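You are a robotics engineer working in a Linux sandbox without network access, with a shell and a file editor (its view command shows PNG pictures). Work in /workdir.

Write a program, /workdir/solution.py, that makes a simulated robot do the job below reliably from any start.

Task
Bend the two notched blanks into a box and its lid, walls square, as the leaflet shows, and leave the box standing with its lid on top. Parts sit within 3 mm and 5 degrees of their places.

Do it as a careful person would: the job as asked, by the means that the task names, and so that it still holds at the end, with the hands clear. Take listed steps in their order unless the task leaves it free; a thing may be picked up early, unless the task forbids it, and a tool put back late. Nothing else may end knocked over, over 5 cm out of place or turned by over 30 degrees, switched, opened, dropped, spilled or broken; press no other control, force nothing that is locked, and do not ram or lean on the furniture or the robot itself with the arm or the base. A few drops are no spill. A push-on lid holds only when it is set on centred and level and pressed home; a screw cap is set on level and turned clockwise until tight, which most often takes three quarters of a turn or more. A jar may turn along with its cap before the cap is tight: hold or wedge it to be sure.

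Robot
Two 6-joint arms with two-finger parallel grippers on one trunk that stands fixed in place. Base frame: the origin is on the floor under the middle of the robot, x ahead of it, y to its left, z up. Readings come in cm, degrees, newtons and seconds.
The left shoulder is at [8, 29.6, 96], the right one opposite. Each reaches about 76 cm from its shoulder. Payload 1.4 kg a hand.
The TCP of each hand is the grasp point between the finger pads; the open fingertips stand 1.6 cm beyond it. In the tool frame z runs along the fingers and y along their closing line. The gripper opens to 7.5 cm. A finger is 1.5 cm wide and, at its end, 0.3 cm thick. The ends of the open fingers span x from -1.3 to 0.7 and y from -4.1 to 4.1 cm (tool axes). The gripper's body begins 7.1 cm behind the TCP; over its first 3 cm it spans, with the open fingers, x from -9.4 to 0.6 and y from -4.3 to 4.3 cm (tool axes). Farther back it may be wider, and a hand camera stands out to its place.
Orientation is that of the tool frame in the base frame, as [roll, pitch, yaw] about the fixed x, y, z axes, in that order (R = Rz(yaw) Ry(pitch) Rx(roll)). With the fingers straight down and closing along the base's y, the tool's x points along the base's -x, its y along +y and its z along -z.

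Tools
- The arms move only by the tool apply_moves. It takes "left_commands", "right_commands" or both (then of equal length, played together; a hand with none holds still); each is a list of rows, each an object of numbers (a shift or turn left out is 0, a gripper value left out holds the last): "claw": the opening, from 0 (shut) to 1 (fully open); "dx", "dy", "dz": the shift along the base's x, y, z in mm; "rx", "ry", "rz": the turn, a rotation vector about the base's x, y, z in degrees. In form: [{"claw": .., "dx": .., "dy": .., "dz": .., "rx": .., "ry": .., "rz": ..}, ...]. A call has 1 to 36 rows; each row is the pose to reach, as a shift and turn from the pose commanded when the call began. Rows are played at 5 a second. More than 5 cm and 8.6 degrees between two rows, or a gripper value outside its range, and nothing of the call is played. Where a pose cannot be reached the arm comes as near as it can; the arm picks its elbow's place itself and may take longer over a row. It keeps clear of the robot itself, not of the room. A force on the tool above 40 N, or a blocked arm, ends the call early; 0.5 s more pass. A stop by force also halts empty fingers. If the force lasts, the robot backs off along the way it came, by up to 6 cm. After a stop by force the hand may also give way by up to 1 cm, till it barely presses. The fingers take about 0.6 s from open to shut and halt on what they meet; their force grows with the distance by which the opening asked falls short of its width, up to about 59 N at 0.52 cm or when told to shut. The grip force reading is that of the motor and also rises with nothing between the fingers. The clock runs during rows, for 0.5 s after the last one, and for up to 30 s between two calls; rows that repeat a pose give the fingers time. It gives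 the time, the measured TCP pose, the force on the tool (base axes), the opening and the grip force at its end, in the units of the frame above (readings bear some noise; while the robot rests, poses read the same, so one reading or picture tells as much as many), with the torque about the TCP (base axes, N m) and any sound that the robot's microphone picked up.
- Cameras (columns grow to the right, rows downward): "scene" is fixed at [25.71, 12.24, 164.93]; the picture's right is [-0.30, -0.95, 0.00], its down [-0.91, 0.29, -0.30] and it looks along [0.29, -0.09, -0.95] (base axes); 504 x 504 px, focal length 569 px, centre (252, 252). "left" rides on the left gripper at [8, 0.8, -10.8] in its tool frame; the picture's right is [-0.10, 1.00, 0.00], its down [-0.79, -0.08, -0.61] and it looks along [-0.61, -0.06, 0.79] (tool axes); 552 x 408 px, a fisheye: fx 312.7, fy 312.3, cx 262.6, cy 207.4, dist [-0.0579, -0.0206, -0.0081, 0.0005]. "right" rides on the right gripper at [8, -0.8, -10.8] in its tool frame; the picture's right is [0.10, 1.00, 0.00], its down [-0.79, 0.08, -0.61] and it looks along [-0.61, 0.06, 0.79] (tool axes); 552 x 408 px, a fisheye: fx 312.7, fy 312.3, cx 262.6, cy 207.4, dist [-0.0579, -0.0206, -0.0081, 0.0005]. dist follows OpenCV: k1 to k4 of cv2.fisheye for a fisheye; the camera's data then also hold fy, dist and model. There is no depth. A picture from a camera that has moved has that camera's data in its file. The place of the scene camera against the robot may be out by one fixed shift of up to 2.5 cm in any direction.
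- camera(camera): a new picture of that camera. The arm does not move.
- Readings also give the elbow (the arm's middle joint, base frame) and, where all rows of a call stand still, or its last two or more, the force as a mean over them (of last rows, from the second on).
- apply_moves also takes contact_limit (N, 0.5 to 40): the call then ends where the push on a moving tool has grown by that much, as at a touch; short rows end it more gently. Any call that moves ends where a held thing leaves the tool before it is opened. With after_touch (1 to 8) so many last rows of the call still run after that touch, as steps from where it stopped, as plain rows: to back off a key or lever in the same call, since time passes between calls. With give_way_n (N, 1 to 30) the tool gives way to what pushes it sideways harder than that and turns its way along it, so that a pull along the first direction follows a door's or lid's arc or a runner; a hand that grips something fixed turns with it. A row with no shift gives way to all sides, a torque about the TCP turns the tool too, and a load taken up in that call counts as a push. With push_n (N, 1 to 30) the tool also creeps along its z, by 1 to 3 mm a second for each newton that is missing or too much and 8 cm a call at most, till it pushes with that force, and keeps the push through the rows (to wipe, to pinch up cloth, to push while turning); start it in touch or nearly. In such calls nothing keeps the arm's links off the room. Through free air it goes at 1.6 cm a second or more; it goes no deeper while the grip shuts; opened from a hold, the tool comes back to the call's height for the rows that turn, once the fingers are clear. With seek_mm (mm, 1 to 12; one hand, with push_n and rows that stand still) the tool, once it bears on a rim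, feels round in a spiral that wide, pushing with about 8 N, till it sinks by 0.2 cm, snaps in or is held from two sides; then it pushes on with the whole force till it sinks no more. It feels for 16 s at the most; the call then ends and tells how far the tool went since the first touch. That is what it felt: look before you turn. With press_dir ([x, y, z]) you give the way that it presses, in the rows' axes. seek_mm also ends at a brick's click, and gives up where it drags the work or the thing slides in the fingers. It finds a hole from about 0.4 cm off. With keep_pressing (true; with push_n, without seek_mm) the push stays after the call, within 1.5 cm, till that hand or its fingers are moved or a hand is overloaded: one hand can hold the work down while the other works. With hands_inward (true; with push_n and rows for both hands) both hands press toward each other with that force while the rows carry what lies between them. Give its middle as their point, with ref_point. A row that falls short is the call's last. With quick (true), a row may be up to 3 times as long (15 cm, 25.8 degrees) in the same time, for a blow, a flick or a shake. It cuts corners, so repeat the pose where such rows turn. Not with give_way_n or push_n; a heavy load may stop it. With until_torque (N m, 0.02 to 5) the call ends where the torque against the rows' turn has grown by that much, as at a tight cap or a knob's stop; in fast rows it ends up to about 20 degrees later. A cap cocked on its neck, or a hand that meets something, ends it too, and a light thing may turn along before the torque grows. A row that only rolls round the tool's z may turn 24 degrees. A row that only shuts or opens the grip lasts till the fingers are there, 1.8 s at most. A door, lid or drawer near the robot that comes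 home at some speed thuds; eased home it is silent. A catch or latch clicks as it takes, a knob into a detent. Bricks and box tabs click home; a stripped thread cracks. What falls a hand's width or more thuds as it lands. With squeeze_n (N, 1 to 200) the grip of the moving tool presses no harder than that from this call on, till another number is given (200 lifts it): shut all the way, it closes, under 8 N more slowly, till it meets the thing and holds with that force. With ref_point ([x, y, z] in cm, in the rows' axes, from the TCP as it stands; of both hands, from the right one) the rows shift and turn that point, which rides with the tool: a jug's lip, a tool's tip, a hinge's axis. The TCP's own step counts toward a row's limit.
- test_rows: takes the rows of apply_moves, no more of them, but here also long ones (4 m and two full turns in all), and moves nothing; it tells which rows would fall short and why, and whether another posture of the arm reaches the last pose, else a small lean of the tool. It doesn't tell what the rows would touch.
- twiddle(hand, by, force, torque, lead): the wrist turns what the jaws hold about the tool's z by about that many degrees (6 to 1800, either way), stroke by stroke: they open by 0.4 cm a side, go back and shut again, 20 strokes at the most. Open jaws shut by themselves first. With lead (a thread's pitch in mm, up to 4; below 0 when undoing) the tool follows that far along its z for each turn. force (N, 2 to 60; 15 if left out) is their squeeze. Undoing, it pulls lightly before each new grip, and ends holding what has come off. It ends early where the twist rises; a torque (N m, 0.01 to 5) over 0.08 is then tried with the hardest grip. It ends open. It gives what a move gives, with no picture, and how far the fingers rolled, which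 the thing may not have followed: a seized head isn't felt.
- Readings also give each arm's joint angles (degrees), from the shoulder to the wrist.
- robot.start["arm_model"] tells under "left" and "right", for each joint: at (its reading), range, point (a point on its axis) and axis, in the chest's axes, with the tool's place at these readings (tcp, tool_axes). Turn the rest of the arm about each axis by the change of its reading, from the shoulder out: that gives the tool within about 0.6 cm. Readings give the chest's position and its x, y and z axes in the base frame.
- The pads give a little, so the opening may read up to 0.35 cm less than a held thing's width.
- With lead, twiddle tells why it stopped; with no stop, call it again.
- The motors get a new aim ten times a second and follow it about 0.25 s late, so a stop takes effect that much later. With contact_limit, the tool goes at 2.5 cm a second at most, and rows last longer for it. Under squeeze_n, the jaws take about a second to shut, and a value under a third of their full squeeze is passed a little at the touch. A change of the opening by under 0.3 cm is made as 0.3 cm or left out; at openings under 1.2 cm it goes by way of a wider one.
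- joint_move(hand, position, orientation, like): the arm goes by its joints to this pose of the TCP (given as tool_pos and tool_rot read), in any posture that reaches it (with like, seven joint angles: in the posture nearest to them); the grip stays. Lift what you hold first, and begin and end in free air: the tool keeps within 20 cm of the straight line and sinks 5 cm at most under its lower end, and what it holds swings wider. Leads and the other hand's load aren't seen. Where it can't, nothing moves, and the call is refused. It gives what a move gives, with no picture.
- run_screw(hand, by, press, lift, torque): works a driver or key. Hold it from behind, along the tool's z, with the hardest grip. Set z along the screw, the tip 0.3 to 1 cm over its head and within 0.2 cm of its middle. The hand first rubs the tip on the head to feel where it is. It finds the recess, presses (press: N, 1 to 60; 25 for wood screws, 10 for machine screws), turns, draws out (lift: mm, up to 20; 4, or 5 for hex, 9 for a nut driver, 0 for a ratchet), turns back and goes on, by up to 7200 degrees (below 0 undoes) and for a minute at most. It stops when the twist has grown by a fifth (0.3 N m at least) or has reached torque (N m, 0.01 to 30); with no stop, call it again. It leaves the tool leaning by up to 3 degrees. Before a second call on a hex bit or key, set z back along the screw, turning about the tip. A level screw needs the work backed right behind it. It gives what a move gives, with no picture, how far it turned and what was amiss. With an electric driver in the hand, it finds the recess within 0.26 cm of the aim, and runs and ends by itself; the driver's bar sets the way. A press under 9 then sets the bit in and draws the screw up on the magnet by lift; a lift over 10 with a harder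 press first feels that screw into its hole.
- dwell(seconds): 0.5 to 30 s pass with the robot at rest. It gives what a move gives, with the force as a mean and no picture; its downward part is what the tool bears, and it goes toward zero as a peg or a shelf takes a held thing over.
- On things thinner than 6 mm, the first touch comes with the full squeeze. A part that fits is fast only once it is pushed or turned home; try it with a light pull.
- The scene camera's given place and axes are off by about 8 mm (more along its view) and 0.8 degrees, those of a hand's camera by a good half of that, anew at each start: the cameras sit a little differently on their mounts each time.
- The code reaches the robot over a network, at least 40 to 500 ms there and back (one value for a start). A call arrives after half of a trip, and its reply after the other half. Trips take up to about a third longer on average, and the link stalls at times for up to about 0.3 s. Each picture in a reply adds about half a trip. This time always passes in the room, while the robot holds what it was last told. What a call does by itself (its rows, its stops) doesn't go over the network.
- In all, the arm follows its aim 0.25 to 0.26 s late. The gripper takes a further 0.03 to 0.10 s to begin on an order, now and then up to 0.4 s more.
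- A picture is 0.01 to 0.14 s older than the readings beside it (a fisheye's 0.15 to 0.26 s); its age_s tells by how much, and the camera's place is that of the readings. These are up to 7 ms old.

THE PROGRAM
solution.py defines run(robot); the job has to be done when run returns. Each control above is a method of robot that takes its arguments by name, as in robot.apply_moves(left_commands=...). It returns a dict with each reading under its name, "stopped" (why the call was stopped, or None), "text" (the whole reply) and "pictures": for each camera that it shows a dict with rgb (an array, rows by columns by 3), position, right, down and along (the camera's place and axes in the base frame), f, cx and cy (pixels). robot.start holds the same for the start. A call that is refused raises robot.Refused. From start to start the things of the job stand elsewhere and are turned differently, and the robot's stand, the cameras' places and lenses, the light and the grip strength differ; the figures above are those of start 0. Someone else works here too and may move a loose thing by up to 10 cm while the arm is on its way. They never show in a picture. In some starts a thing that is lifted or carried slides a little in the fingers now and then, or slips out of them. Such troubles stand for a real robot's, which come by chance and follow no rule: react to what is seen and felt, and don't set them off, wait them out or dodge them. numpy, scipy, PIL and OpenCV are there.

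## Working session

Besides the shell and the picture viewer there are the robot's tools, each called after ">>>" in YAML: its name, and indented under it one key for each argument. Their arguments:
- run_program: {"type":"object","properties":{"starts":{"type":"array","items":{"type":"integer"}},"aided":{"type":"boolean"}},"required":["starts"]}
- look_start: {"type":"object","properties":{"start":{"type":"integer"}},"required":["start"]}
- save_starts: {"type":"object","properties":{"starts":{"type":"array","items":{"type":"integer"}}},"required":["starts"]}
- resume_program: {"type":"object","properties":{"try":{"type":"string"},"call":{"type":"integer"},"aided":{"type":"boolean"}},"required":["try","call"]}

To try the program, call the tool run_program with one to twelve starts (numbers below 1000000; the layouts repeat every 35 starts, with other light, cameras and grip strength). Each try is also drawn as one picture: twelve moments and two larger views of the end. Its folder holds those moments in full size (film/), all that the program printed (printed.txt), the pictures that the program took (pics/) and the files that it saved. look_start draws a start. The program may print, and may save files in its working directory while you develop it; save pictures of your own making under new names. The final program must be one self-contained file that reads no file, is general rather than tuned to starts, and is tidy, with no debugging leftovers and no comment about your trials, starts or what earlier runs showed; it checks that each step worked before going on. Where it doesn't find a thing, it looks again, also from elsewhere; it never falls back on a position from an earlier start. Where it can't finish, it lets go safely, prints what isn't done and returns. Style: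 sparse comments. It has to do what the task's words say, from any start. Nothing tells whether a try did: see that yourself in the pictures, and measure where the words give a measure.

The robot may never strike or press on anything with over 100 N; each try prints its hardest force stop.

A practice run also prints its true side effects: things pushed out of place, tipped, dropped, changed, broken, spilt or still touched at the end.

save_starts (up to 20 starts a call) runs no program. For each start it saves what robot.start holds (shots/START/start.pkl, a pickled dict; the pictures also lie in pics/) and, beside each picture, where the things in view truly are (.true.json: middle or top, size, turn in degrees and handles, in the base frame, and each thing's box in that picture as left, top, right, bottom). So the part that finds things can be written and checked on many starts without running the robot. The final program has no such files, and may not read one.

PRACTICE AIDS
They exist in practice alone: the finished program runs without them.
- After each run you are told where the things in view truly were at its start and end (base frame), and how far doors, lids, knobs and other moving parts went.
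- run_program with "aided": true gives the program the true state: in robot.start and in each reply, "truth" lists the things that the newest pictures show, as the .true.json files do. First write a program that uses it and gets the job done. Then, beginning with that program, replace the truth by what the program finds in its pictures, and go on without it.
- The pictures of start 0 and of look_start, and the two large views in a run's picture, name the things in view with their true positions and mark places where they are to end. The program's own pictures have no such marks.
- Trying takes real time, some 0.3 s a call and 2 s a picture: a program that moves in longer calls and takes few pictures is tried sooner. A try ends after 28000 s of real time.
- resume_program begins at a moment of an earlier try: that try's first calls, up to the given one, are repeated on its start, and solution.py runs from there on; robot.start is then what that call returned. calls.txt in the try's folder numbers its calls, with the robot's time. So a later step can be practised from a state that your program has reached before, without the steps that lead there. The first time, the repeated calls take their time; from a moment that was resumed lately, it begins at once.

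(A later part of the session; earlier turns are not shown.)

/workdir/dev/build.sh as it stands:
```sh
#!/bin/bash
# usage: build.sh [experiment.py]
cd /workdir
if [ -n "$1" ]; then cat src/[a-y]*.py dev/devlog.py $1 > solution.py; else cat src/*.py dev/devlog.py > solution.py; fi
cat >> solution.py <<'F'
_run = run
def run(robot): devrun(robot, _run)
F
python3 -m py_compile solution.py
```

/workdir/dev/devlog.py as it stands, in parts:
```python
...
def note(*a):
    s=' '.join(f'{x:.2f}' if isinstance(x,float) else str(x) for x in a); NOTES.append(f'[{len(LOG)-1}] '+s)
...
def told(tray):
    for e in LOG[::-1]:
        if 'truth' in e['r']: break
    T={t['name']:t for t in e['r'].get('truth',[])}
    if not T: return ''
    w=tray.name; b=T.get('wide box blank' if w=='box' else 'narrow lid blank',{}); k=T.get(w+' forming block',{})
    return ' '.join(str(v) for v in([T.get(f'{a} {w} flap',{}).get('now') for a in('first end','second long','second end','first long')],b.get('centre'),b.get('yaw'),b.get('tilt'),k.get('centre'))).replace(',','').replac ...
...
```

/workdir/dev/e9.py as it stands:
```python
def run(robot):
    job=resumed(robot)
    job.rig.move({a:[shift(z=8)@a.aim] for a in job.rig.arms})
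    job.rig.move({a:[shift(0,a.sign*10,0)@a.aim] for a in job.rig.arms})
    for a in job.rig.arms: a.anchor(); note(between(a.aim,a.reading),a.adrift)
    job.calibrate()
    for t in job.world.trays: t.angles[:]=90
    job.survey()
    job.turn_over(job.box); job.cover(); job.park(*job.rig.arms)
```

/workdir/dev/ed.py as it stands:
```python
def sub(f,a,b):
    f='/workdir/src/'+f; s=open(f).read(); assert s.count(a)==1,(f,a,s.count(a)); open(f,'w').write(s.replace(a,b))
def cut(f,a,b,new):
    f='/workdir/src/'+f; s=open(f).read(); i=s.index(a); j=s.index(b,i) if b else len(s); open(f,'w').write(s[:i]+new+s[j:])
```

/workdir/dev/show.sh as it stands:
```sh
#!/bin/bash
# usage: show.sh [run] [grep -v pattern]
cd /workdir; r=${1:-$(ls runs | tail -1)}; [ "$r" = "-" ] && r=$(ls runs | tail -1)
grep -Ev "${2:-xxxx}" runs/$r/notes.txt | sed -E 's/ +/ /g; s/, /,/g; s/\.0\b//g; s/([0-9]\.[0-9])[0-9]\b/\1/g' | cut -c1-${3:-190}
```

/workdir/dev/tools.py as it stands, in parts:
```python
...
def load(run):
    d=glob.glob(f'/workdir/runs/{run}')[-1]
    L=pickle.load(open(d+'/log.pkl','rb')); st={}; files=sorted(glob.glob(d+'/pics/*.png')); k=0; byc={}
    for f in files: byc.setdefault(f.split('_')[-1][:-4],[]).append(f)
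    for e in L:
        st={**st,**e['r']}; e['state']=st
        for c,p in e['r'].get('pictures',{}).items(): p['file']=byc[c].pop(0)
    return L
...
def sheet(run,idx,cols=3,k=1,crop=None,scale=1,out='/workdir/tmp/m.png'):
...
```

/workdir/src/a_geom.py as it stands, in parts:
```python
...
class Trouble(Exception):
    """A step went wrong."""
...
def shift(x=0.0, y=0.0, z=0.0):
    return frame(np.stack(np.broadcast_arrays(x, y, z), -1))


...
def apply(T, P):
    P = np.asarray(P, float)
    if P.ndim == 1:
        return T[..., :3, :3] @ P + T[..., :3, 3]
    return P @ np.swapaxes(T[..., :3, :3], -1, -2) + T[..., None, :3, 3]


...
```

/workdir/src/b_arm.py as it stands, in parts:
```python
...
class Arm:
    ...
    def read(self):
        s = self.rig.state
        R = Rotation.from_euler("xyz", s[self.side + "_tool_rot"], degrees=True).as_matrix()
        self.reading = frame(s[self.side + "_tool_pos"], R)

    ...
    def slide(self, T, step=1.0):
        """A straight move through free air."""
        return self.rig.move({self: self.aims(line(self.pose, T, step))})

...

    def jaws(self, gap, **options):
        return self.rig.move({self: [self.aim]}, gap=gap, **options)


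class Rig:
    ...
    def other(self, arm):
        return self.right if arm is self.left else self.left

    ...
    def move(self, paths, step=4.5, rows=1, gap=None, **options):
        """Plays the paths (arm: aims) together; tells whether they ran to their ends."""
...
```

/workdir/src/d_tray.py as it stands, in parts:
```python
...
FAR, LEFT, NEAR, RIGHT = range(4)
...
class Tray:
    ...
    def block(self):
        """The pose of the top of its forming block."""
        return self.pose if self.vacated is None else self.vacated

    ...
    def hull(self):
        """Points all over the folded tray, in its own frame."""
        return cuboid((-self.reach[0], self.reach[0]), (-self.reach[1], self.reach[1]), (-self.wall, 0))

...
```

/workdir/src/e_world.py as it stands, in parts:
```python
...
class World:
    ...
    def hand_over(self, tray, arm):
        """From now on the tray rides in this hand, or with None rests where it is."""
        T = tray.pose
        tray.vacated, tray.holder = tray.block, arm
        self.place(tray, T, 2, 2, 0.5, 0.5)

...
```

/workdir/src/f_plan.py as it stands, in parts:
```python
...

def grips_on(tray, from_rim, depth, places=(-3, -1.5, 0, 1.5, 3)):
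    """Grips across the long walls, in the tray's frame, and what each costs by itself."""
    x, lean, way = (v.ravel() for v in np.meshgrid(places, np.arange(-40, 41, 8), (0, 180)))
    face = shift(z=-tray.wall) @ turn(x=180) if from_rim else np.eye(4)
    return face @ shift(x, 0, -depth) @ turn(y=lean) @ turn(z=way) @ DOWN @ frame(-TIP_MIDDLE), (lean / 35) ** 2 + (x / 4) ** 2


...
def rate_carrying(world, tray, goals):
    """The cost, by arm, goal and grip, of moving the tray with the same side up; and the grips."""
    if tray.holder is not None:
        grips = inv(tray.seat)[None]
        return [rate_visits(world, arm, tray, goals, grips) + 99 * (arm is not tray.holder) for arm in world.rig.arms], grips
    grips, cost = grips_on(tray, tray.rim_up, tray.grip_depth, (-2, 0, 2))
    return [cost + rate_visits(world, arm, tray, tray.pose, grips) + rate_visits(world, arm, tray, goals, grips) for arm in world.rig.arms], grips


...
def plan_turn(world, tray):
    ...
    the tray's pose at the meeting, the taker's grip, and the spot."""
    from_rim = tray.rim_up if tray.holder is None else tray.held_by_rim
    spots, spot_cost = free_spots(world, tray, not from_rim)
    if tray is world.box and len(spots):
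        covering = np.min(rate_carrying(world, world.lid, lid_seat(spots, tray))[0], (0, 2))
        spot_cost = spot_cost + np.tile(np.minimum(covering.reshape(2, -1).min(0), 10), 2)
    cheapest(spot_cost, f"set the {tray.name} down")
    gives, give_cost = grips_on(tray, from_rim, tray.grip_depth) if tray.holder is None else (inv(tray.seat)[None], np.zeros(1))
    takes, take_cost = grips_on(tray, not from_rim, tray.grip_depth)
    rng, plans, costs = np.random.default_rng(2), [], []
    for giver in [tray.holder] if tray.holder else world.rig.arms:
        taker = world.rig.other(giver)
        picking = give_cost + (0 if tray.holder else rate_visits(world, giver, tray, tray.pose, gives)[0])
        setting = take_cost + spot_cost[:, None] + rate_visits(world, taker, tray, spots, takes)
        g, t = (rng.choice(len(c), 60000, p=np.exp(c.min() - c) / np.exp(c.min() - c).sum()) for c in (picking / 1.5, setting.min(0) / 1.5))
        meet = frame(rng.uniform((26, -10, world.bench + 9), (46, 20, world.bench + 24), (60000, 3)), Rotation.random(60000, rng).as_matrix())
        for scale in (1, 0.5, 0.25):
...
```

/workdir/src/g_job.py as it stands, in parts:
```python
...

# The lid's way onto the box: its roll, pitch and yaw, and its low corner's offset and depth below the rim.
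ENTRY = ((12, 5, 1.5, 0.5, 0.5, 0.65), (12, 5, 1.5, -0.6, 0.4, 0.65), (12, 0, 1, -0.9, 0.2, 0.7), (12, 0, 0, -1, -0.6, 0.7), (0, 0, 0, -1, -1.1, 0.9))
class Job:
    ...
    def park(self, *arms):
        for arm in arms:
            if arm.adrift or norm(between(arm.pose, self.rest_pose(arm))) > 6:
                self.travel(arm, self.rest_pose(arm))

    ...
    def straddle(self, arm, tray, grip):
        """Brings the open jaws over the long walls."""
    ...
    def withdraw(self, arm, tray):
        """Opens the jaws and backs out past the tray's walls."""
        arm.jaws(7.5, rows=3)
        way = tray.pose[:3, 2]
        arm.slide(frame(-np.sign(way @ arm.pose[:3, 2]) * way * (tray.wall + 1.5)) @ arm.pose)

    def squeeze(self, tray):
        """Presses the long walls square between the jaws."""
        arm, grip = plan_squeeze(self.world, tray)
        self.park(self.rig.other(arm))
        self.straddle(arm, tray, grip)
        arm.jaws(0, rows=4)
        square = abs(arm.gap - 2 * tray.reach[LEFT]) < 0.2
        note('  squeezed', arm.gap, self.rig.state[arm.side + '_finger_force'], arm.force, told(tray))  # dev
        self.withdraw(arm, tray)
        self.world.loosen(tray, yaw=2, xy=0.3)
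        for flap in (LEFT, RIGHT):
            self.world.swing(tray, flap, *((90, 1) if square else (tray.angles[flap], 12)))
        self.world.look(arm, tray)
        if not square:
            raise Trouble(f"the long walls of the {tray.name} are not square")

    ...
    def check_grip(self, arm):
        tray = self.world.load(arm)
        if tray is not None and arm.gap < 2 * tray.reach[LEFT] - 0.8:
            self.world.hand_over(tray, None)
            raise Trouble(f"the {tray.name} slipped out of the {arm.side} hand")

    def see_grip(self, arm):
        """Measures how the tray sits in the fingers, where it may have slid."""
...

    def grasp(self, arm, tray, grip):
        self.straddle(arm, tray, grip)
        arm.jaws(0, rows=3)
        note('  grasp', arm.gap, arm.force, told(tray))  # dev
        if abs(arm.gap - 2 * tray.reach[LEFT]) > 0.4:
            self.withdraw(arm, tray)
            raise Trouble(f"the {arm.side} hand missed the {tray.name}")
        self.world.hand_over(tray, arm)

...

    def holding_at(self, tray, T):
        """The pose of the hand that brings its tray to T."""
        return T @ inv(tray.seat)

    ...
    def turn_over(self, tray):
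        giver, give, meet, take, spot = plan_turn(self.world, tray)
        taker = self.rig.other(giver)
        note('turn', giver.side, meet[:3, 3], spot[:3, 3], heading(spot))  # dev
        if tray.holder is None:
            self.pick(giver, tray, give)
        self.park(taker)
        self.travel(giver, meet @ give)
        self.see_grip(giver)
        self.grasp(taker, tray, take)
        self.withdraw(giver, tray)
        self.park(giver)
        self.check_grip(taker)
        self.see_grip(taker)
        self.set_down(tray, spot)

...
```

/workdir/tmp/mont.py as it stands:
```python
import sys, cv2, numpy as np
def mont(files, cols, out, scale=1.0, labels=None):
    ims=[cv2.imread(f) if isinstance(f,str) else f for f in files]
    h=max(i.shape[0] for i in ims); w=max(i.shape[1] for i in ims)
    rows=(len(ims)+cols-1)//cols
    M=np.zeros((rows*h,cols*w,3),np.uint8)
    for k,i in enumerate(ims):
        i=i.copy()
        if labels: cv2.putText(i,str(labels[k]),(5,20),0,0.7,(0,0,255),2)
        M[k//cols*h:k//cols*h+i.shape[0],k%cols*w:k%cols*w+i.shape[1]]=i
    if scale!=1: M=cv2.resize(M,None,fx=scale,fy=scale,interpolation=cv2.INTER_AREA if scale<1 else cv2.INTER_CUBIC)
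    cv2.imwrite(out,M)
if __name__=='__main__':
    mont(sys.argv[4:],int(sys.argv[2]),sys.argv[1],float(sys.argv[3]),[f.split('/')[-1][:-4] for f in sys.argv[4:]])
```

View /workdir/tmp/m.png

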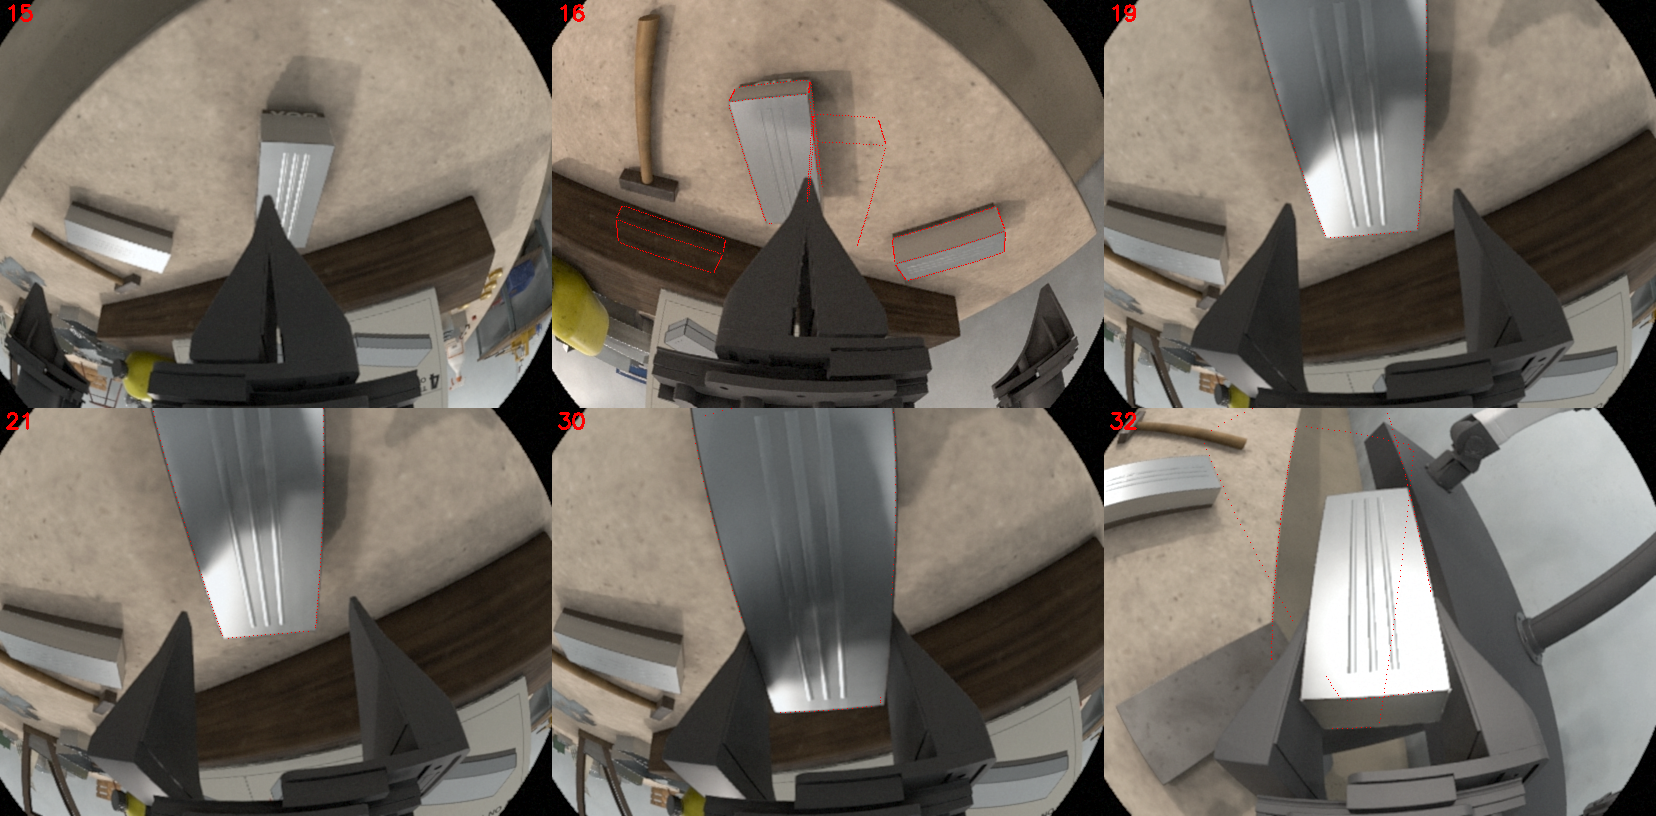

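```bash
cd /workdir; python3 - <<'E'
exec(open('/workdir/dev/tools.py').read())
L=load('022*')
for i in range(22,33):
    e=L[i]; r=e['r']; s=e['state']
    print(i,e['name'],len(e['kw'].get('left_commands',[])),s['time_s'],s['left_tool_pos'],s['left_tool_rot'],s['left_force'],s['left_moment'],s['left_finger_gap'],s['left_finger_force'],[ (k,v) for k,v in r.items() if 'sound' in k or 'hear' in k])
    T={t['name']:t for t in r.get('truth',[])}
    for n in ('wide box blank','box forming block'):
        if n in T: print('     ',{k:v for k,v in T[n].items() if k in('centre','yaw','tilt','size')})
    print('     ',[(t.get('now')) for n,t in T.items() if 'box flap' in n])
print(L[31]['r']['text'])
E
dev/show.sh 018_start14 'see| at ' | tail -22
```

```text
22 apply_moves 3 492.6 [50.4, 12.98, 82.31] [179.0, 14.2, 146.4] [-0.6, 0.1, 1.6] [0.01, -0.02, 0.02] 7.48 0.1 []
      {'centre': [47.8, 14.6, 80.5], 'size': [14.0, 5.4, 0.1], 'yaw': -32.0, 'tilt': 179}
      {'centre': [47.8, 14.6, 78.2], 'size': [13.8, 5.2, 4.4], 'yaw': -32.0, 'tilt': 0}
      [90.1, 89.3, 91.0]
23 apply_moves 3 493.9 [50.37, 12.97, 82.2] [179.0, 14.2, 146.4] [-0.9, 0.6, 0.8] [0.01, 0.05, 0.02] 7.48 0.1 []
      {'centre': [47.8, 14.6, 80.5], 'size': [14.0, 5.4, 0.1], 'yaw': -32.0, 'tilt': 179}
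      {'centre': [47.8, 14.6, 78.2], 'size': [13.8, 5.2, 4.4], 'yaw': -32.0, 'tilt': 0}
      [90.1, 89.3, 91.0]
24 apply_moves 3 495.2 [50.36, 12.91, 82.01] [179.0, 14.0, 146.4] [-1.4, 0.2, 1.1] [0.03, 0.04, 0.01] 7.48 0.0 []
      {'centre': [47.8, 14.6, 80.5], 'size': [14.0, 5.4, 0.1], 'yaw': -32.0, 'tilt': 179}
      {'centre': [47.8, 14.6, 78.2], 'size': [13.8, 5.2, 4.4], 'yaw': -32.0, 'tilt': 0}
      [90.1, 89.3, 91.0]
25 apply_moves 3 496.6 [50.52, 12.88, 82.08] [179.2, 14.3, 146.5] [-1.8, 0.6, 0.1] [0.03, -0.01, -0.02] 7.48 0.0 []
      {'centre': [47.8, 14.6, 80.5], 'size': [14.0, 5.4, 0.1], 'yaw': -32.0, 'tilt': 179}
      {'centre': [47.8, 14.6, 78.2], 'size': [13.8, 5.2, 4.4], 'yaw': -32.0, 'tilt': 0}
      [90.1, 89.3, 91.0]
26 apply_moves 8 499.0 [50.39, 12.89, 79.25] [179.2, 14.3, 146.4] [-0.5, 0.1, 0.6] [0.02, 0.03, -0.02] 7.48 0.1 []
      {'centre': [47.8, 14.6, 80.5], 'size': [14.0, 5.4, 0.1], 'yaw': -32.0, 'tilt': 179}
      {'centre': [47.8, 14.6, 78.2], 'size': [13.8, 5.2, 4.4], 'yaw': -32.0, 'tilt': 0}
      [90.1, 89.3, 91.0]
27 apply_moves 3 500.3 [50.38, 12.92, 79.1] [179.2, 14.3, 146.5] [0.3, 0.6, 0.9] [0.01, -0.03, -0.01] 7.48 0.1 []
      {'centre': [47.8, 14.6, 80.5], 'size': [14.0, 5.4, 0.1], 'yaw': -32.0, 'tilt': 179}
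      {'centre': [47.8, 14.6, 78.2], 'size': [13.8, 5.2, 4.4], 'yaw': -32.0, 'tilt': 0}
      [90.1, 89.3, 91.0]
28 apply_moves 5 502.3 [50.42, 12.94, 79.08] [178.9, 14.1, 146.3] [2.5, -0.8, 2.1] [0.06, -0.03, 0.03] 5.37 54.5 []
      {'centre': [47.9, 14.6, 80.5], 'size': [14.0, 5.4, 0.1], 'yaw': -32.0, 'tilt': 180}
      {'centre': [47.8, 14.6, 78.2], 'size': [13.8, 5.2, 4.4], 'yaw': -32.0, 'tilt': 0}
      [91.1, 90.7, 90.9]
29 apply_moves 12 505.4 [49.99, 13.26, 83.66] [179.0, 12.6, 146.3] [-0.4, 0.5, -11.3] [-0.17, -0.4, -0.02] 5.37 54.8 []
      {'centre': [47.2, 15.1, 83.9], 'size': [14.0, 5.4, 0.1], 'yaw': -32.0, 'tilt': 168}
      {'centre': [47.8, 14.6, 78.2], 'size': [13.8, 5.2, 4.4], 'yaw': -32.0, 'tilt': 0}
      [91.1, 90.8, 90.2]
30 camera 0 505.4 [49.99, 13.26, 83.66] [179.0, 12.6, 146.3] [-0.4, 0.5, -11.3] [-0.17, -0.4, -0.02] 5.37 54.8 []
      {'centre': [47.2, 15.1, 83.9], 'size': [14.0, 5.4, 0.1], 'yaw': -32.0, 'tilt': 168}
      {'centre': [47.8, 14.6, 78.2], 'size': [13.8, 5.2, 4.4], 'yaw': -32.0, 'tilt': 0}
      [91.1, 90.8, 90.4, 90.2]
31 apply_moves 36 514.0 [31.3, 9.03, 89.95] [108.6, -41.0, -33.9] [-0.4, 0.5, 0.0] [0.04, 0.04, -0.03] 5.4 54.8 []
      {'centre': [31.6, 5.6, 90.5], 'size': [14.0, 5.4, 0.1], 'yaw': 81.0, 'tilt': 135}
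      {'centre': [35.7, 10.1, 78.2], 'size': [13.8, 5.2, 4.4], 'yaw': 39.0, 'tilt': 0}
      [90.4, 91.4, 90.2, 89.3]
32 camera 0 514.0 [31.3, 9.03, 89.95] [108.6, -41.0, -33.9] [-0.4, 0.5, 0.0] [0.04, 0.04, -0.03] 5.4 54.8 []
      {'centre': [31.6, 5.6, 90.5], 'size': [14.0, 5.4, 0.1], 'yaw': 81.0, 'tilt': 135}
      {'centre': [35.7, 10.1, 78.2], 'size': [13.8, 5.2, 4.4], 'yaw': 39.0, 'tilt': 0}
      [90.4, 91.4, 90.2]
time_s: 514.0
left_tool_pos: [31.3, 9.03, 89.95]
left_tool_rot: [108.6, -41.0, -33.9]
left_force: [-0.4, 0.5, 0.0]
left_mean force: [-0.88, 0.0, 0.39]
left_moment: [0.04, 0.04, -0.03]
left_finger_gap: 5.4
left_finger_force: 54.8
left_joint angles: [8.2, 38.8, 0.0, 117.8, 66.3, 19.1, 93.0]
left_elbow: [24.31, 27.4, 116.6]
right_tool_pos: [29.63, -35.63, 95.25]
right_tool_rot: [179.3, 11.0, -178.7]
right_force: [0.5, 0.7, -0.8]
right_mean force: [0.45, -0.16, 0.1]
right_moment: [0.01, 0.0, 0.01]
right_finger_gap: 0.0
right_finger_force: 35.9
right_joint angles: [-13.1, -6.4, 0.0, 116.0, 60.0, 86.6, -14.2]
right_elbow: [5.11, -29.81, 122.19]
left joints allow a turn about the tool's z of: [220.0, -20.0]
chest position: [-0.0, 0.0, 95.99]
chest axes: [[1.0, 0.0, 0.0], [0.0, 1.0, 0.0], [0.0, 0.0, 1.0]]
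stops so far: 1, the hardest at 49 N
[6] mount [-0.0 0.0 -0.0 0.1 0.3 0.2 ] [-0.0 0.0 -0.0 0.2 0.3 0.2]
[9] baulk 0.7 63.7 2.0
[12] box [48.2 14.2 80.7] -32.2
[12] plan box [2.7 2.8 3.8] 1 [-8.9,-0.9,129.7,0.2,3.2,0] N 14/18 h 0.9/1 3 [13.5,-15.4,-18.4,0.3,2.9,0] N 17/18 h 1/1
[55] bent True [-0.0 59.0 -0.0 58.3] [0.1 0.4 0.1 0.4] [array([0.,0.,0.]),array([0.,0.,0.])]
[55] grip box left 0.0 0.0 -5 0
[64] squeezed 5.4 53.6 [-3.2 1.3 10.6] [0 89.3 0 90.1] [47.9 14.6 80.4] -33 180 [47.8 14.6 78.2]
[67] after [-0.0 90. -0.0 90. ] [0.0 1. 0.0 1. ]
[67] plan box [1.9 2.9 5.4] 2 [16.6,4.1,87,0.7,2.7,-0.8] N 7/7 h 1/1.1 0 [41,-4.8,15.6,0.2,3,-0.8] N 7/6 h 1/1.4
[109] bent False [91.5 89.3 90 90.1] [47.9 14.5 80.5] -32 180 [47.8 14.6 78.2] [90. 90. 89.5 89.6 ] [0.1 0.4 0.1 0.4] [array([0.,0.,0.]),array([0.,0.,0.])]
[129] bent False [90.3 89.3 90 90.1] [47.8 14.6 80.4] -32 180 [47.8 14.6 78.2] [90. 90.2 0. 89.5] [0.1 0.4 0.1 0.4] [array([0.,0.,0.]),array([-0.0,0.1,0. ])]
[153] bent False [90.2 89.3 90 90.1] [47.8 14.6 80.4] -32 180 [47.8 14.6 78.2] [89.3 90.2 26.9 89.5] [0.0 0.4 0.0 0.4] [array([ 0.4,-0.0,0. ]),array([-0.0,0.1,0. ])]
[173] bent False [90.2 89.3 90 90.1] [47.8 14.6 80.4] -32 180 [47.8 14.6 78.2] [88.8 90.1 53.7 89.5] [0. 0.4 0. 0.4] [array([ 0.5,-0.2,0. ]),array([-0.0,0.1,0. ])]
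[200] bent True [90.5 89.3 91 90.1] [47.8 14.6 80.5] -32 179 [47.8 14.6 78.2] [90. 90.1 90. 89.5] [0. 0.4 0. 0.4] [array([ 0.5,-0.2,0. ]),array([-0.0,0.1,0. ])]
[200] lid [46.5 -8.8 78.9] 33.0
[200] plan lid [5.2 4.4 3.2] 1 [-16.1,-31.7,21.3,0.3,1.9,0] N 28/31 h 0.7/0.7 3 [3,-11.9,20.9,0.7,1.7,0] N 29/29 h 0.8/0.8
[249] bent True [-0.1 61.2 -0.0 67.3 ] [0.2 0.4 0.2 0.4] [array([0.,0.,0.]),array([0.,0.,0.])]
[249] grip lid right 0.1 0.0 -5 0
[257] squeezed 5.8 54.6 [1.3 0.8 1.8] [0 88.9 0 88.9] [46 -8.8 79.1] 33 180 [45.9 -8.8 77.5]
[260] after [-0.1 90. -0.0 90. ] [0.0 1. 0.0 1. ]
[260] plan lid [2.8 2.5 6.9] 0 [-35.9,-2.8,-31.8,0.2,1.9,1] N 13/11 h 0.8/1.3 2 [12.8,-8.9,91.2,0.5,1.7,1] N 11/12 h 0.7/0.8
[304] bent True [92.8 88.9 89.5 89] [46.4 -8.7 79.2] 34 179 [46.4 -8.6 77.5] [90. 87.9 90. 88.7] [0.1 0.4 0.1 0.4] [array([0.,0.,0.]),array([0.,0.,0.])]
```

View /workdir/runs/022_start14/film.png

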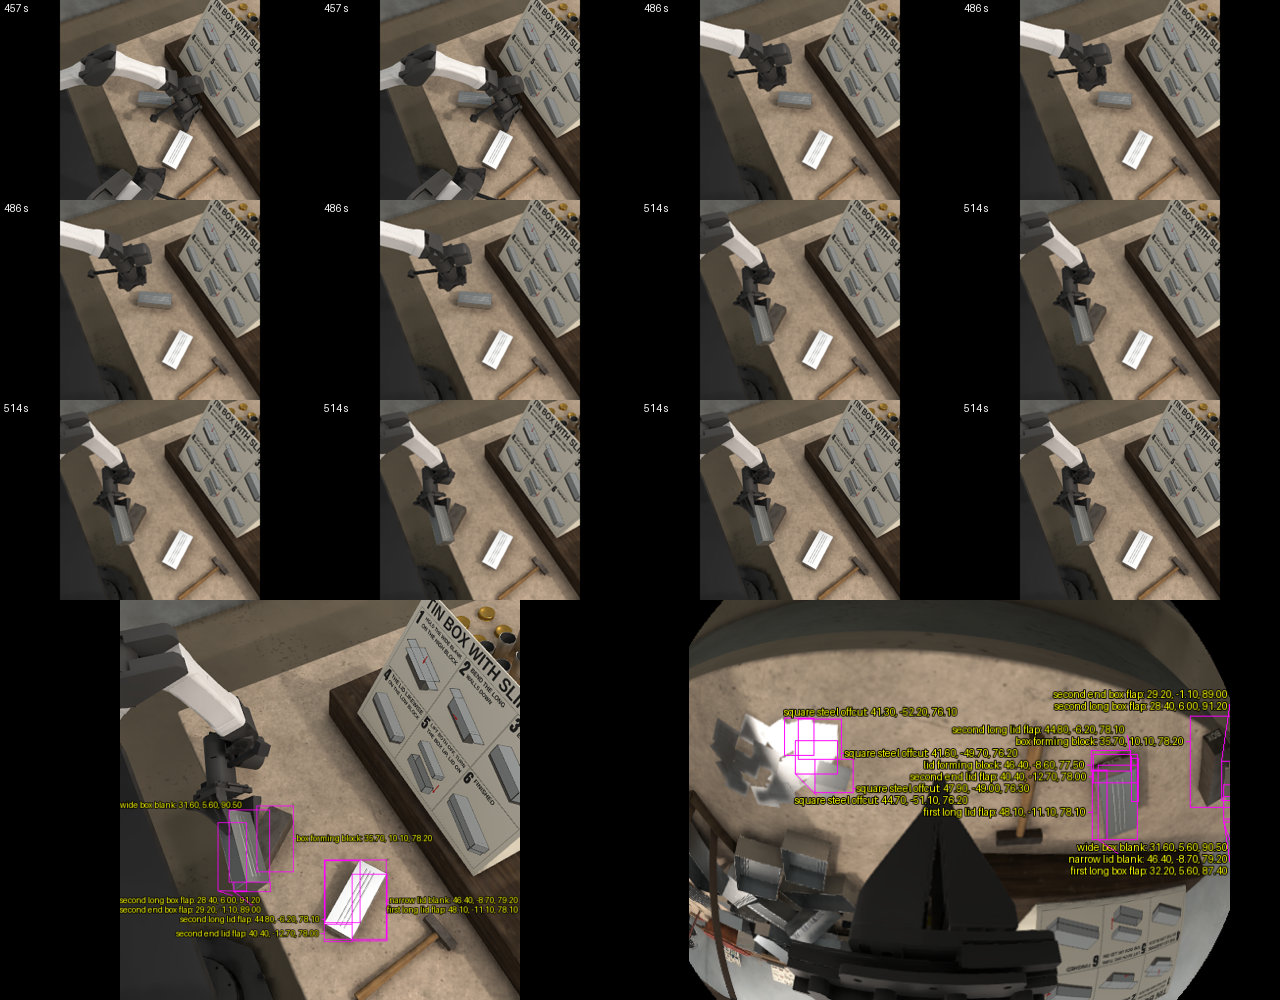

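```bash
cd /workdir; cat tmp/t4.py; python3 - <<'E'
exec(open('/workdir/dev/ed.py').read())
sub('b_arm.py','''    def jaws(self, gap, **options):
        return self.rig.move({self: [self.aim]}, gap=gap, **options)''','''    def jaws(self, gap, force=200):
        return self.rig.move({self: [self.aim]}, rows=4, gap=gap, squeeze_n=force)''')
sub('g_job.py','arm.jaws(7.5, rows=3)','arm.jaws(7.5)')
sub('g_job.py','arm.jaws(0, rows=4)','arm.jaws(0)')
cut('g_job.py','    def grasp(self','    def holding_at','''    def grasp(self, arm, tray, grip, force):
        self.straddle(arm, tray, grip)
        arm.jaws(0, force)
        note('  grasp', arm.gap, self.rig.state[arm.side + '_finger_force'], arm.force, told(tray))  # dev
        if abs(arm.gap - 2 * tray.reach[LEFT] - 0.1) > 0.5:
            self.withdraw(arm, tray)
            raise Trouble(f"the {arm.side} hand missed the {tray.name}")
        self.world.hand_over(tray, arm)

    def pick(self, arm, tray, grip):
        """Lifts the tray clear. A harder grip would clamp its walls on the block."""
        self.park(self.rig.other(arm))
        self.grasp(arm, tray, grip, LIFTING_GRIP)
        height = tray.wall + 2.5
        for _ in range(3):
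            arm.slide(shift(z=height) @ arm.pose, 0.4)
            self.check_grip(arm)
            self.see_grip(arm)
            height = tray.block[2, 3] + 2 - apply(tray.pose, tray.hull())[:, 2].min()
            note('  picked', float(height), arm.force, told(tray))  # dev
            if height < 0.8:
                return arm.jaws(0, CARRYING_GRIP)
        raise Trouble(f"the {tray.name} does not come off its block")

''')
sub('g_job.py','self.grasp(taker, tray, take)','self.grasp(taker, tray, take, CARRYING_GRIP)')
sub('g_job.py','''# The lid's way onto''','''LIFTING_GRIP, CARRYING_GRIP = 14, 26  # newtons
# The lid's way onto''')
sub('f_plan.py','def grips_on(tray, from_rim, depth, places=(-3, -1.5, 0, 1.5, 3)):','def grips_on(tray, from_rim, depth, places=(-1, 0, 1)):')
sub('f_plan.py','grips_on(tray, tray.rim_up, tray.grip_depth, (-2, 0, 2))','grips_on(tray, tray.rim_up, tray.grip_depth)')
sub('f_plan.py','takes, take_cost = grips_on(tray, not from_rim, tray.grip_depth)','takes, take_cost = grips_on(tray, not from_rim, tray.grip_depth, np.arange(-5, 5.1))')
E
python3 tmp/t4.py 2>&1 | tail -50
```

```text
exec(open('dev/tools.py').read())
import time
from multiprocessing import Pool
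def one(k):
    out=[]
    globals()['note']=lambda *a: out.append(' '.join(f'{x:.1f}' if isinstance(x,float) else str(x) for x in a[2:]))
    job=layout(k); w=job.world; t0=time.time()
    for t in w.trays: t.angles[:]=90
    X,Y=np.meshgrid(np.arange(10,70,.5),np.arange(-40,50,.5),indexing='ij')
    w.bare=cv2.distanceTransform(((X>BAULK[k][0]-33)&(Y<LAY[k][0][1]+22)&(Y>LAY[k][1][1]-10)).astype('u1'),cv2.DIST_L2,5)/2
    try:
        a,g,m,t,s=plan_turn(w,w.box)
        d=lambda g:'x%.0f l%.0f'%(apply(g,TIP_MIDDLE)[0],np.degrees(np.arcsin(g[0,2])))
        out.append(f'{a.side} give {d(g)} take {d(t)} meet {m[:3,3].round()} ax {m[:3,0].round(1)} spot {s[:2,3]} {heading(s):.0f}')
    except Trouble as e: out.append('FAIL '+str(e))
    return f'{k} {time.time()-t0:.0f}s '+' | '.join(out)
with Pool(2) as p:
    for r in p.map(one,range(len(LAY))): print(r)
0 2s 1.3 | 6.8 | right give x0 l40 take x4 l8 meet [47. 21. 93.] ax [ 0.7  0.7 -0.3] spot [44. 26.] 15
1 2s 1.3 | 6.0 | left give x1 l40 take x-4 l-0 meet [45. 23. 86.] ax [ 0.2 -0.2 -1. ] spot [38. -4.] -105
2 2s 0.8 | 5.8 | right give x1 l16 take x-4 l-0 meet [39. -3. 97.] ax [ 0.4  0.1 -0.9] spot [32. 18.] -165
3 2s 1.4 | 6.5 | left give x1 l16 take x-3 l24 meet [37. 13. 87.] ax [ 0.4  0.  -0.9] spot [42. 12.] -15
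4 2s 1.0 | 12.3 | left give x1 l16 take x-5 l32 meet [38. 17. 99.] ax [ 0.9  0.3 -0.3] spot [38. 22.] 90
5 2s 2.2 | 9.1 | right give x-1 l40 take x2 l8 meet [45.  1. 98.] ax [ 0.8  0.6 -0.2] spot [50. 22.] 0
6 2s 1.0 | 5.5 | right give x-1 l32 take x4 l16 meet [36. 21. 87.] ax [ 0.5  0.5 -0.7] spot [40. 20.] -15
7 2s 2.4 | 8.1 | left give x0 l24 take x-4 l24 meet [40. 10. 86.] ax [ 0.4  0.  -0.9] spot [46. -2.] -30
8 2s 1.6 | 7.4 | left give x1 l8 take x-3 l32 meet [55. 18. 96.] ax [ 0.9  0.4 -0. ] spot [48.  2.] -15
9 2s 0.9 | 6.4 | left give x1 l16 take x-4 l24 meet [38. 11. 99.] ax [ 1.   0.1 -0.2] spot [42.  8.] 15
10 2s 2.4 | 8.1 | right give x0 l32 take x-5 l24 meet [42. -5. 87.] ax [ 0.4  0.1 -0.9] spot [42. 12.] -90
11 2s 1.7 | 5.0 | left give x1 l16 take x-3 l24 meet [38. 13. 87.] ax [-0.1  0.2 -1. ] spot [40. 12.] -15
12 2s 0.6 | 6.0 | right give x1 l32 take x-4 l8 meet [31. -6. 92.] ax [-0.2 -0.  -1. ] spot [36. 22.] 165
13 2s 0.9 | 10.1 | right give x-1 l40 take x5 l8 meet [35. -1. 89.] ax [-0.6  0.1 -0.8] spot [44. 30.] -180
14 2s 1.5 | 6.3 | left give x1 l16 take x-3 l32 meet [41.  4. 87.] ax [ 0.3  0.1 -0.9] spot [42.  6.] -30
15 2s 1.4 | 10.5 | left give x1 l0 take x-3 l-24 meet [36. -4. 99.] ax [-0.4 -0.1  0.9] spot [30. 16.] -90
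16 2s 1.5 | 7.2 | right give x0 l24 take x5 l24 meet [45. 12. 96.] ax [ 1.   0.2 -0.2] spot [42. 12.] 30
17 3s 0.8 | 4.9 | right give x0 l32 take x4 l8 meet [25. 18. 91.] ax [ 0.4  0.3 -0.8] spot [36. 22.] 0
18 2s 0.9 | 7.3 | left give x1 l0 take x-3 l24 meet [47. 19. 94.] ax [ 0.8  0.5 -0.2] spot [32.  2.] 90
19 2s 0.8 | 4.8 | left give x0 l8 take x-4 l32 meet [37.  9. 89.] ax [ 0.1  0.3 -0.9] spot [36.  8.] -15
20 2s 1.3 | 6.5 | left give x1 l8 take x-4 l16 meet [42. 14. 99.] ax [ 1.   0.2 -0.2] spot [46.  8.] 30
21 2s 0.2 | 3.4 | left give x1 l8 take x-3 l24 meet [45.  5. 89.] ax [ 0.3  0.2 -0.9] spot [44. -2.] 105
```

```bash
cd /workdir; dev/build.sh dev/e9.py
```

```text
(no output)
```

>>> resume_program:
  try: "018_start14"
  call: 304
  aided: true

```text
start 14: the program ran to its end; ended at 529 s after 37 calls; force stops 0; side effects: tin body long a is still touched; tin body long b is still touched; picture: runs/023_start14/film.png
truly, at the start (base frame, cm): wide box blank middle [47.8, 14.6, 80.4], turned -32.0 degrees; narrow lid blank middle [45.9, -8.8, 79.0], turned 33.0 degrees; second end box flap middle [40.4, 19.3, 80.4], turned to 0.0 degrees (shut 0.0, open 90.0); first long box flap middle [45.5, 10.8, 80.4], turned to 0.0 degrees (shut 0.0, open 90.0); square steel offcut middle [41.6, -49.7, 76.2], turned 174.0 degrees; square steel offcut middle [41.3, -52.2, 76.1], turned 104.0 degrees; box forming block middle [47.8, 14.6, 78.2], turned -32.0 degrees; second long box flap middle [50.2, 18.4, 80.4], turned to 0.0 degrees (shut 0.0, open 90.0); square steel offcut middle [41.5, -55.4, 76.3], turned 118.0 degrees; square steel offcut middle [44.7, -51.1, 76.2], turned 148.0 degrees; square steel offcut middle [47.9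, -49.0, 76.3], turned 160.0 degrees; square steel offcut middle [40.5, -59.7, 76.1], turned 143.0 degrees; square steel offcut middle [46.5, -53.5, 76.0], turned 111.0 degrees; square steel offcut middle [44.8, -59.1, 76.3], turned 154.0 degrees; square steel offcut middle [49.7, -50.8, 76.2], turned 137.0 degrees; first end box flap middle [55.3, 9.9, 80.4], turned to 0.0 degrees (shut 0.0, open 90.0)
truly, at the end (base frame, cm): wide box blank middle [37.3, 10.5, 89.2], turned 44.0 degrees; narrow lid blank middle [46.4, -8.7, 79.2], turned 34.0 degrees; second long box flap middle [34.3, 9.7, 88.3], turned to 91.1 degrees (shut 0.0, open 90.0); first long box flap middle [39.3, 8.0, 89.1], turned to 91.1 degrees (shut 0.0, open 90.0); second end box flap middle [35.3, 7.3, 95.3], turned to 90.9 degrees (shut 0.0, open 90.0); first end box flap middle [38.4, 10.3, 82.1], turned to 90.4 degrees (shut 0.0, open 90.0); box forming block middle [47.8, 14.6, 78.2], turned -32.0 degrees; second long lid flap middle [44.8, -6.2, 78.1], turned to 88.9 degrees (shut 0.0, open 90.0); lid forming block middle [46.4, -8.6, 77.5], turned 34.0 degrees; second end lid flap middle [40.4, -12.7, 78.0], turned to 89.5 degrees (shut 0.0, open 90.0); first long lid flap middle [48.1, -11.1, 78.1], turned to 89.0 degrees (shut 0.0, open 90.0); small tapping hammer middle [48.6, -22.7, 76.9], turned -170.0 degrees; tin box leaflet middle [73.8, 5.2, 99.0], turned -88.0 degrees; timber baulk middle [73.4, -2.8, 80.5], turned 92.0 degrees
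truly, parts that move: second end box flap turns from 0 (shut) to 90 (open) degrees: 0 at the start, 0 to 91 on the way, 90.9 at the end; first long box flap turns from 0 (shut) to 90 (open) degrees: 0 at the start, 0 to 91.1 on the way, 91.1 at the end; second long box flap turns from 0 (shut) to 90 (open) degrees: 0 at the start, 0 to 91.1 on the way, 91.1 at the end; first end box flap turns from 0 (shut) to 90 (open) degrees: 0 at the start, 0 to 90.5 on the way, 90.4 at the end; first end lid flap turns from 0 (shut) to 90 (open) degrees: 92.8 at the start, 92.8 to 92.8 on the way, 92.8 at the end; second end lid flap turns from 0 (shut) to 90 (open) degrees: 89.5 at the start, 89.5 to 89.5 on the way, 89.5 at the end; second long lid flap turns from 0 (shut) to 90 (open) degrees: 88.9 at the start, 88.9 to 88.9 on the way, 88.9 at the end; first long lid flap turns from 0 (shut) to 90 (open) degrees: 89 at the start, 89 to 89 on the way, 89 at the end
^^^^^^^^^^^^^
  File "solution.py", line 1219, in hover
    raise Trouble(f"lost sight of the {tray.name}")
<run_path>.Trouble: lost sight of the box
```

```bash
cd /workdir; dev/show.sh - 'mount' | tail -n +12
```

```text
[16] cheapest turn the box over 6.0
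[16] turn left [38.0 9.9 89.3 ] [40. 6. 76.3] 120.0
[19] see l box 0.9 160 chi 5 [0.2,0,0.2,-0.2,-0.2,0.4] [90,90,90,90] [0.1,0.1,0.1,0.1]
[21] see l box 0.9 169 chi 1 [0,-0,-0,0,-0,0] [90,90,90,90] [0.1,0.1,0.1,0.1]
[28] grasp 5.4 15.3 [ 1.3 -0.6 1.3] [- 89.4 90.9 90.2] [47.8 14.6 80.5] -32 179 [47.8 14.6 78.2]
[30] see l box 0.9 130 chi 0 [0.4,-0.5,0.2,0.1,-0.1,0.1] [90,90,90,90] [0.1,0.1,0.1,0.1]
[30] picked -0.2 [ 0.2 -0.5 -1.2] [- 89.5 90.9 90.3] [47.8 14.6 86.2] -32 179 [47.8 14.6 78.2]
[33] see l box 0.9 129 chi 0 [0.5,-0.1,-0,-0,-0.1,0] [90,90,90,90] [0.1,0.1,0.1,0.1]
[35] see r box 0.7 53 chi 8 [-0.4,0.8,0.3,0,0.6,0.5] [90,90,90,90] [0.1,0.1,0.1,0.1]
[37] see r box 0.5 67 chi 1 [0,0.2,-0.5,0.1,0,0] [90,90,90,90] [0.1,0.1,0.1,0.1]
Traceback (most recent call last):
 File "solution.py",line 1504,in devrun
 try: f(Proxy(robot))
 ~^^^^^^^^^^^^^^
 File "solution.py",line 1528,in run
 job.turn_over(job.box); job.cover(); job.park(*job.rig.arms)
 ~~~~~~~~~~~~~^^^^^^^^^
 File "solution.py",line 1421,in turn_over
 self.grasp(taker,tray,take,CARRYING_GRIP)
 ~~~~~~~~~~^^^^^^^^^^^^^^^^^^^^^^^^^^^^^^^^^^
 File "solution.py",line 1362,in grasp
 self.straddle(arm,tray,grip)
 ~~~~~~~~~~~~~^^^^^^^^^^^^^^^^^
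 File "solution.py",line 1313,in straddle
 self.hover(tray,lambda: {arm: frame(away * tray.grip_depth) @ tray.pose @ grip},7.5,away)
 ~~~~~~~~~~^^^^^^^^^^^^^^^^^^^^^^^^^^^^^^^^^^^^^^^^^^^^^^^^^^^^^^^^^^^^^^^^^^^^^^^^^^^^^^^^^^
 File "solution.py",line 1219,in hover
 raise Trouble(f"lost sight of the {tray.name}")
<run_path>.Trouble: lost sight of the box
```

```bash
cd /workdir; python3 - <<'E'
exec(open('/workdir/dev/tools.py').read())
sheet('023*',[33,35,37],2,k=2,scale=0.75)
E
```

```text
(no output)
```

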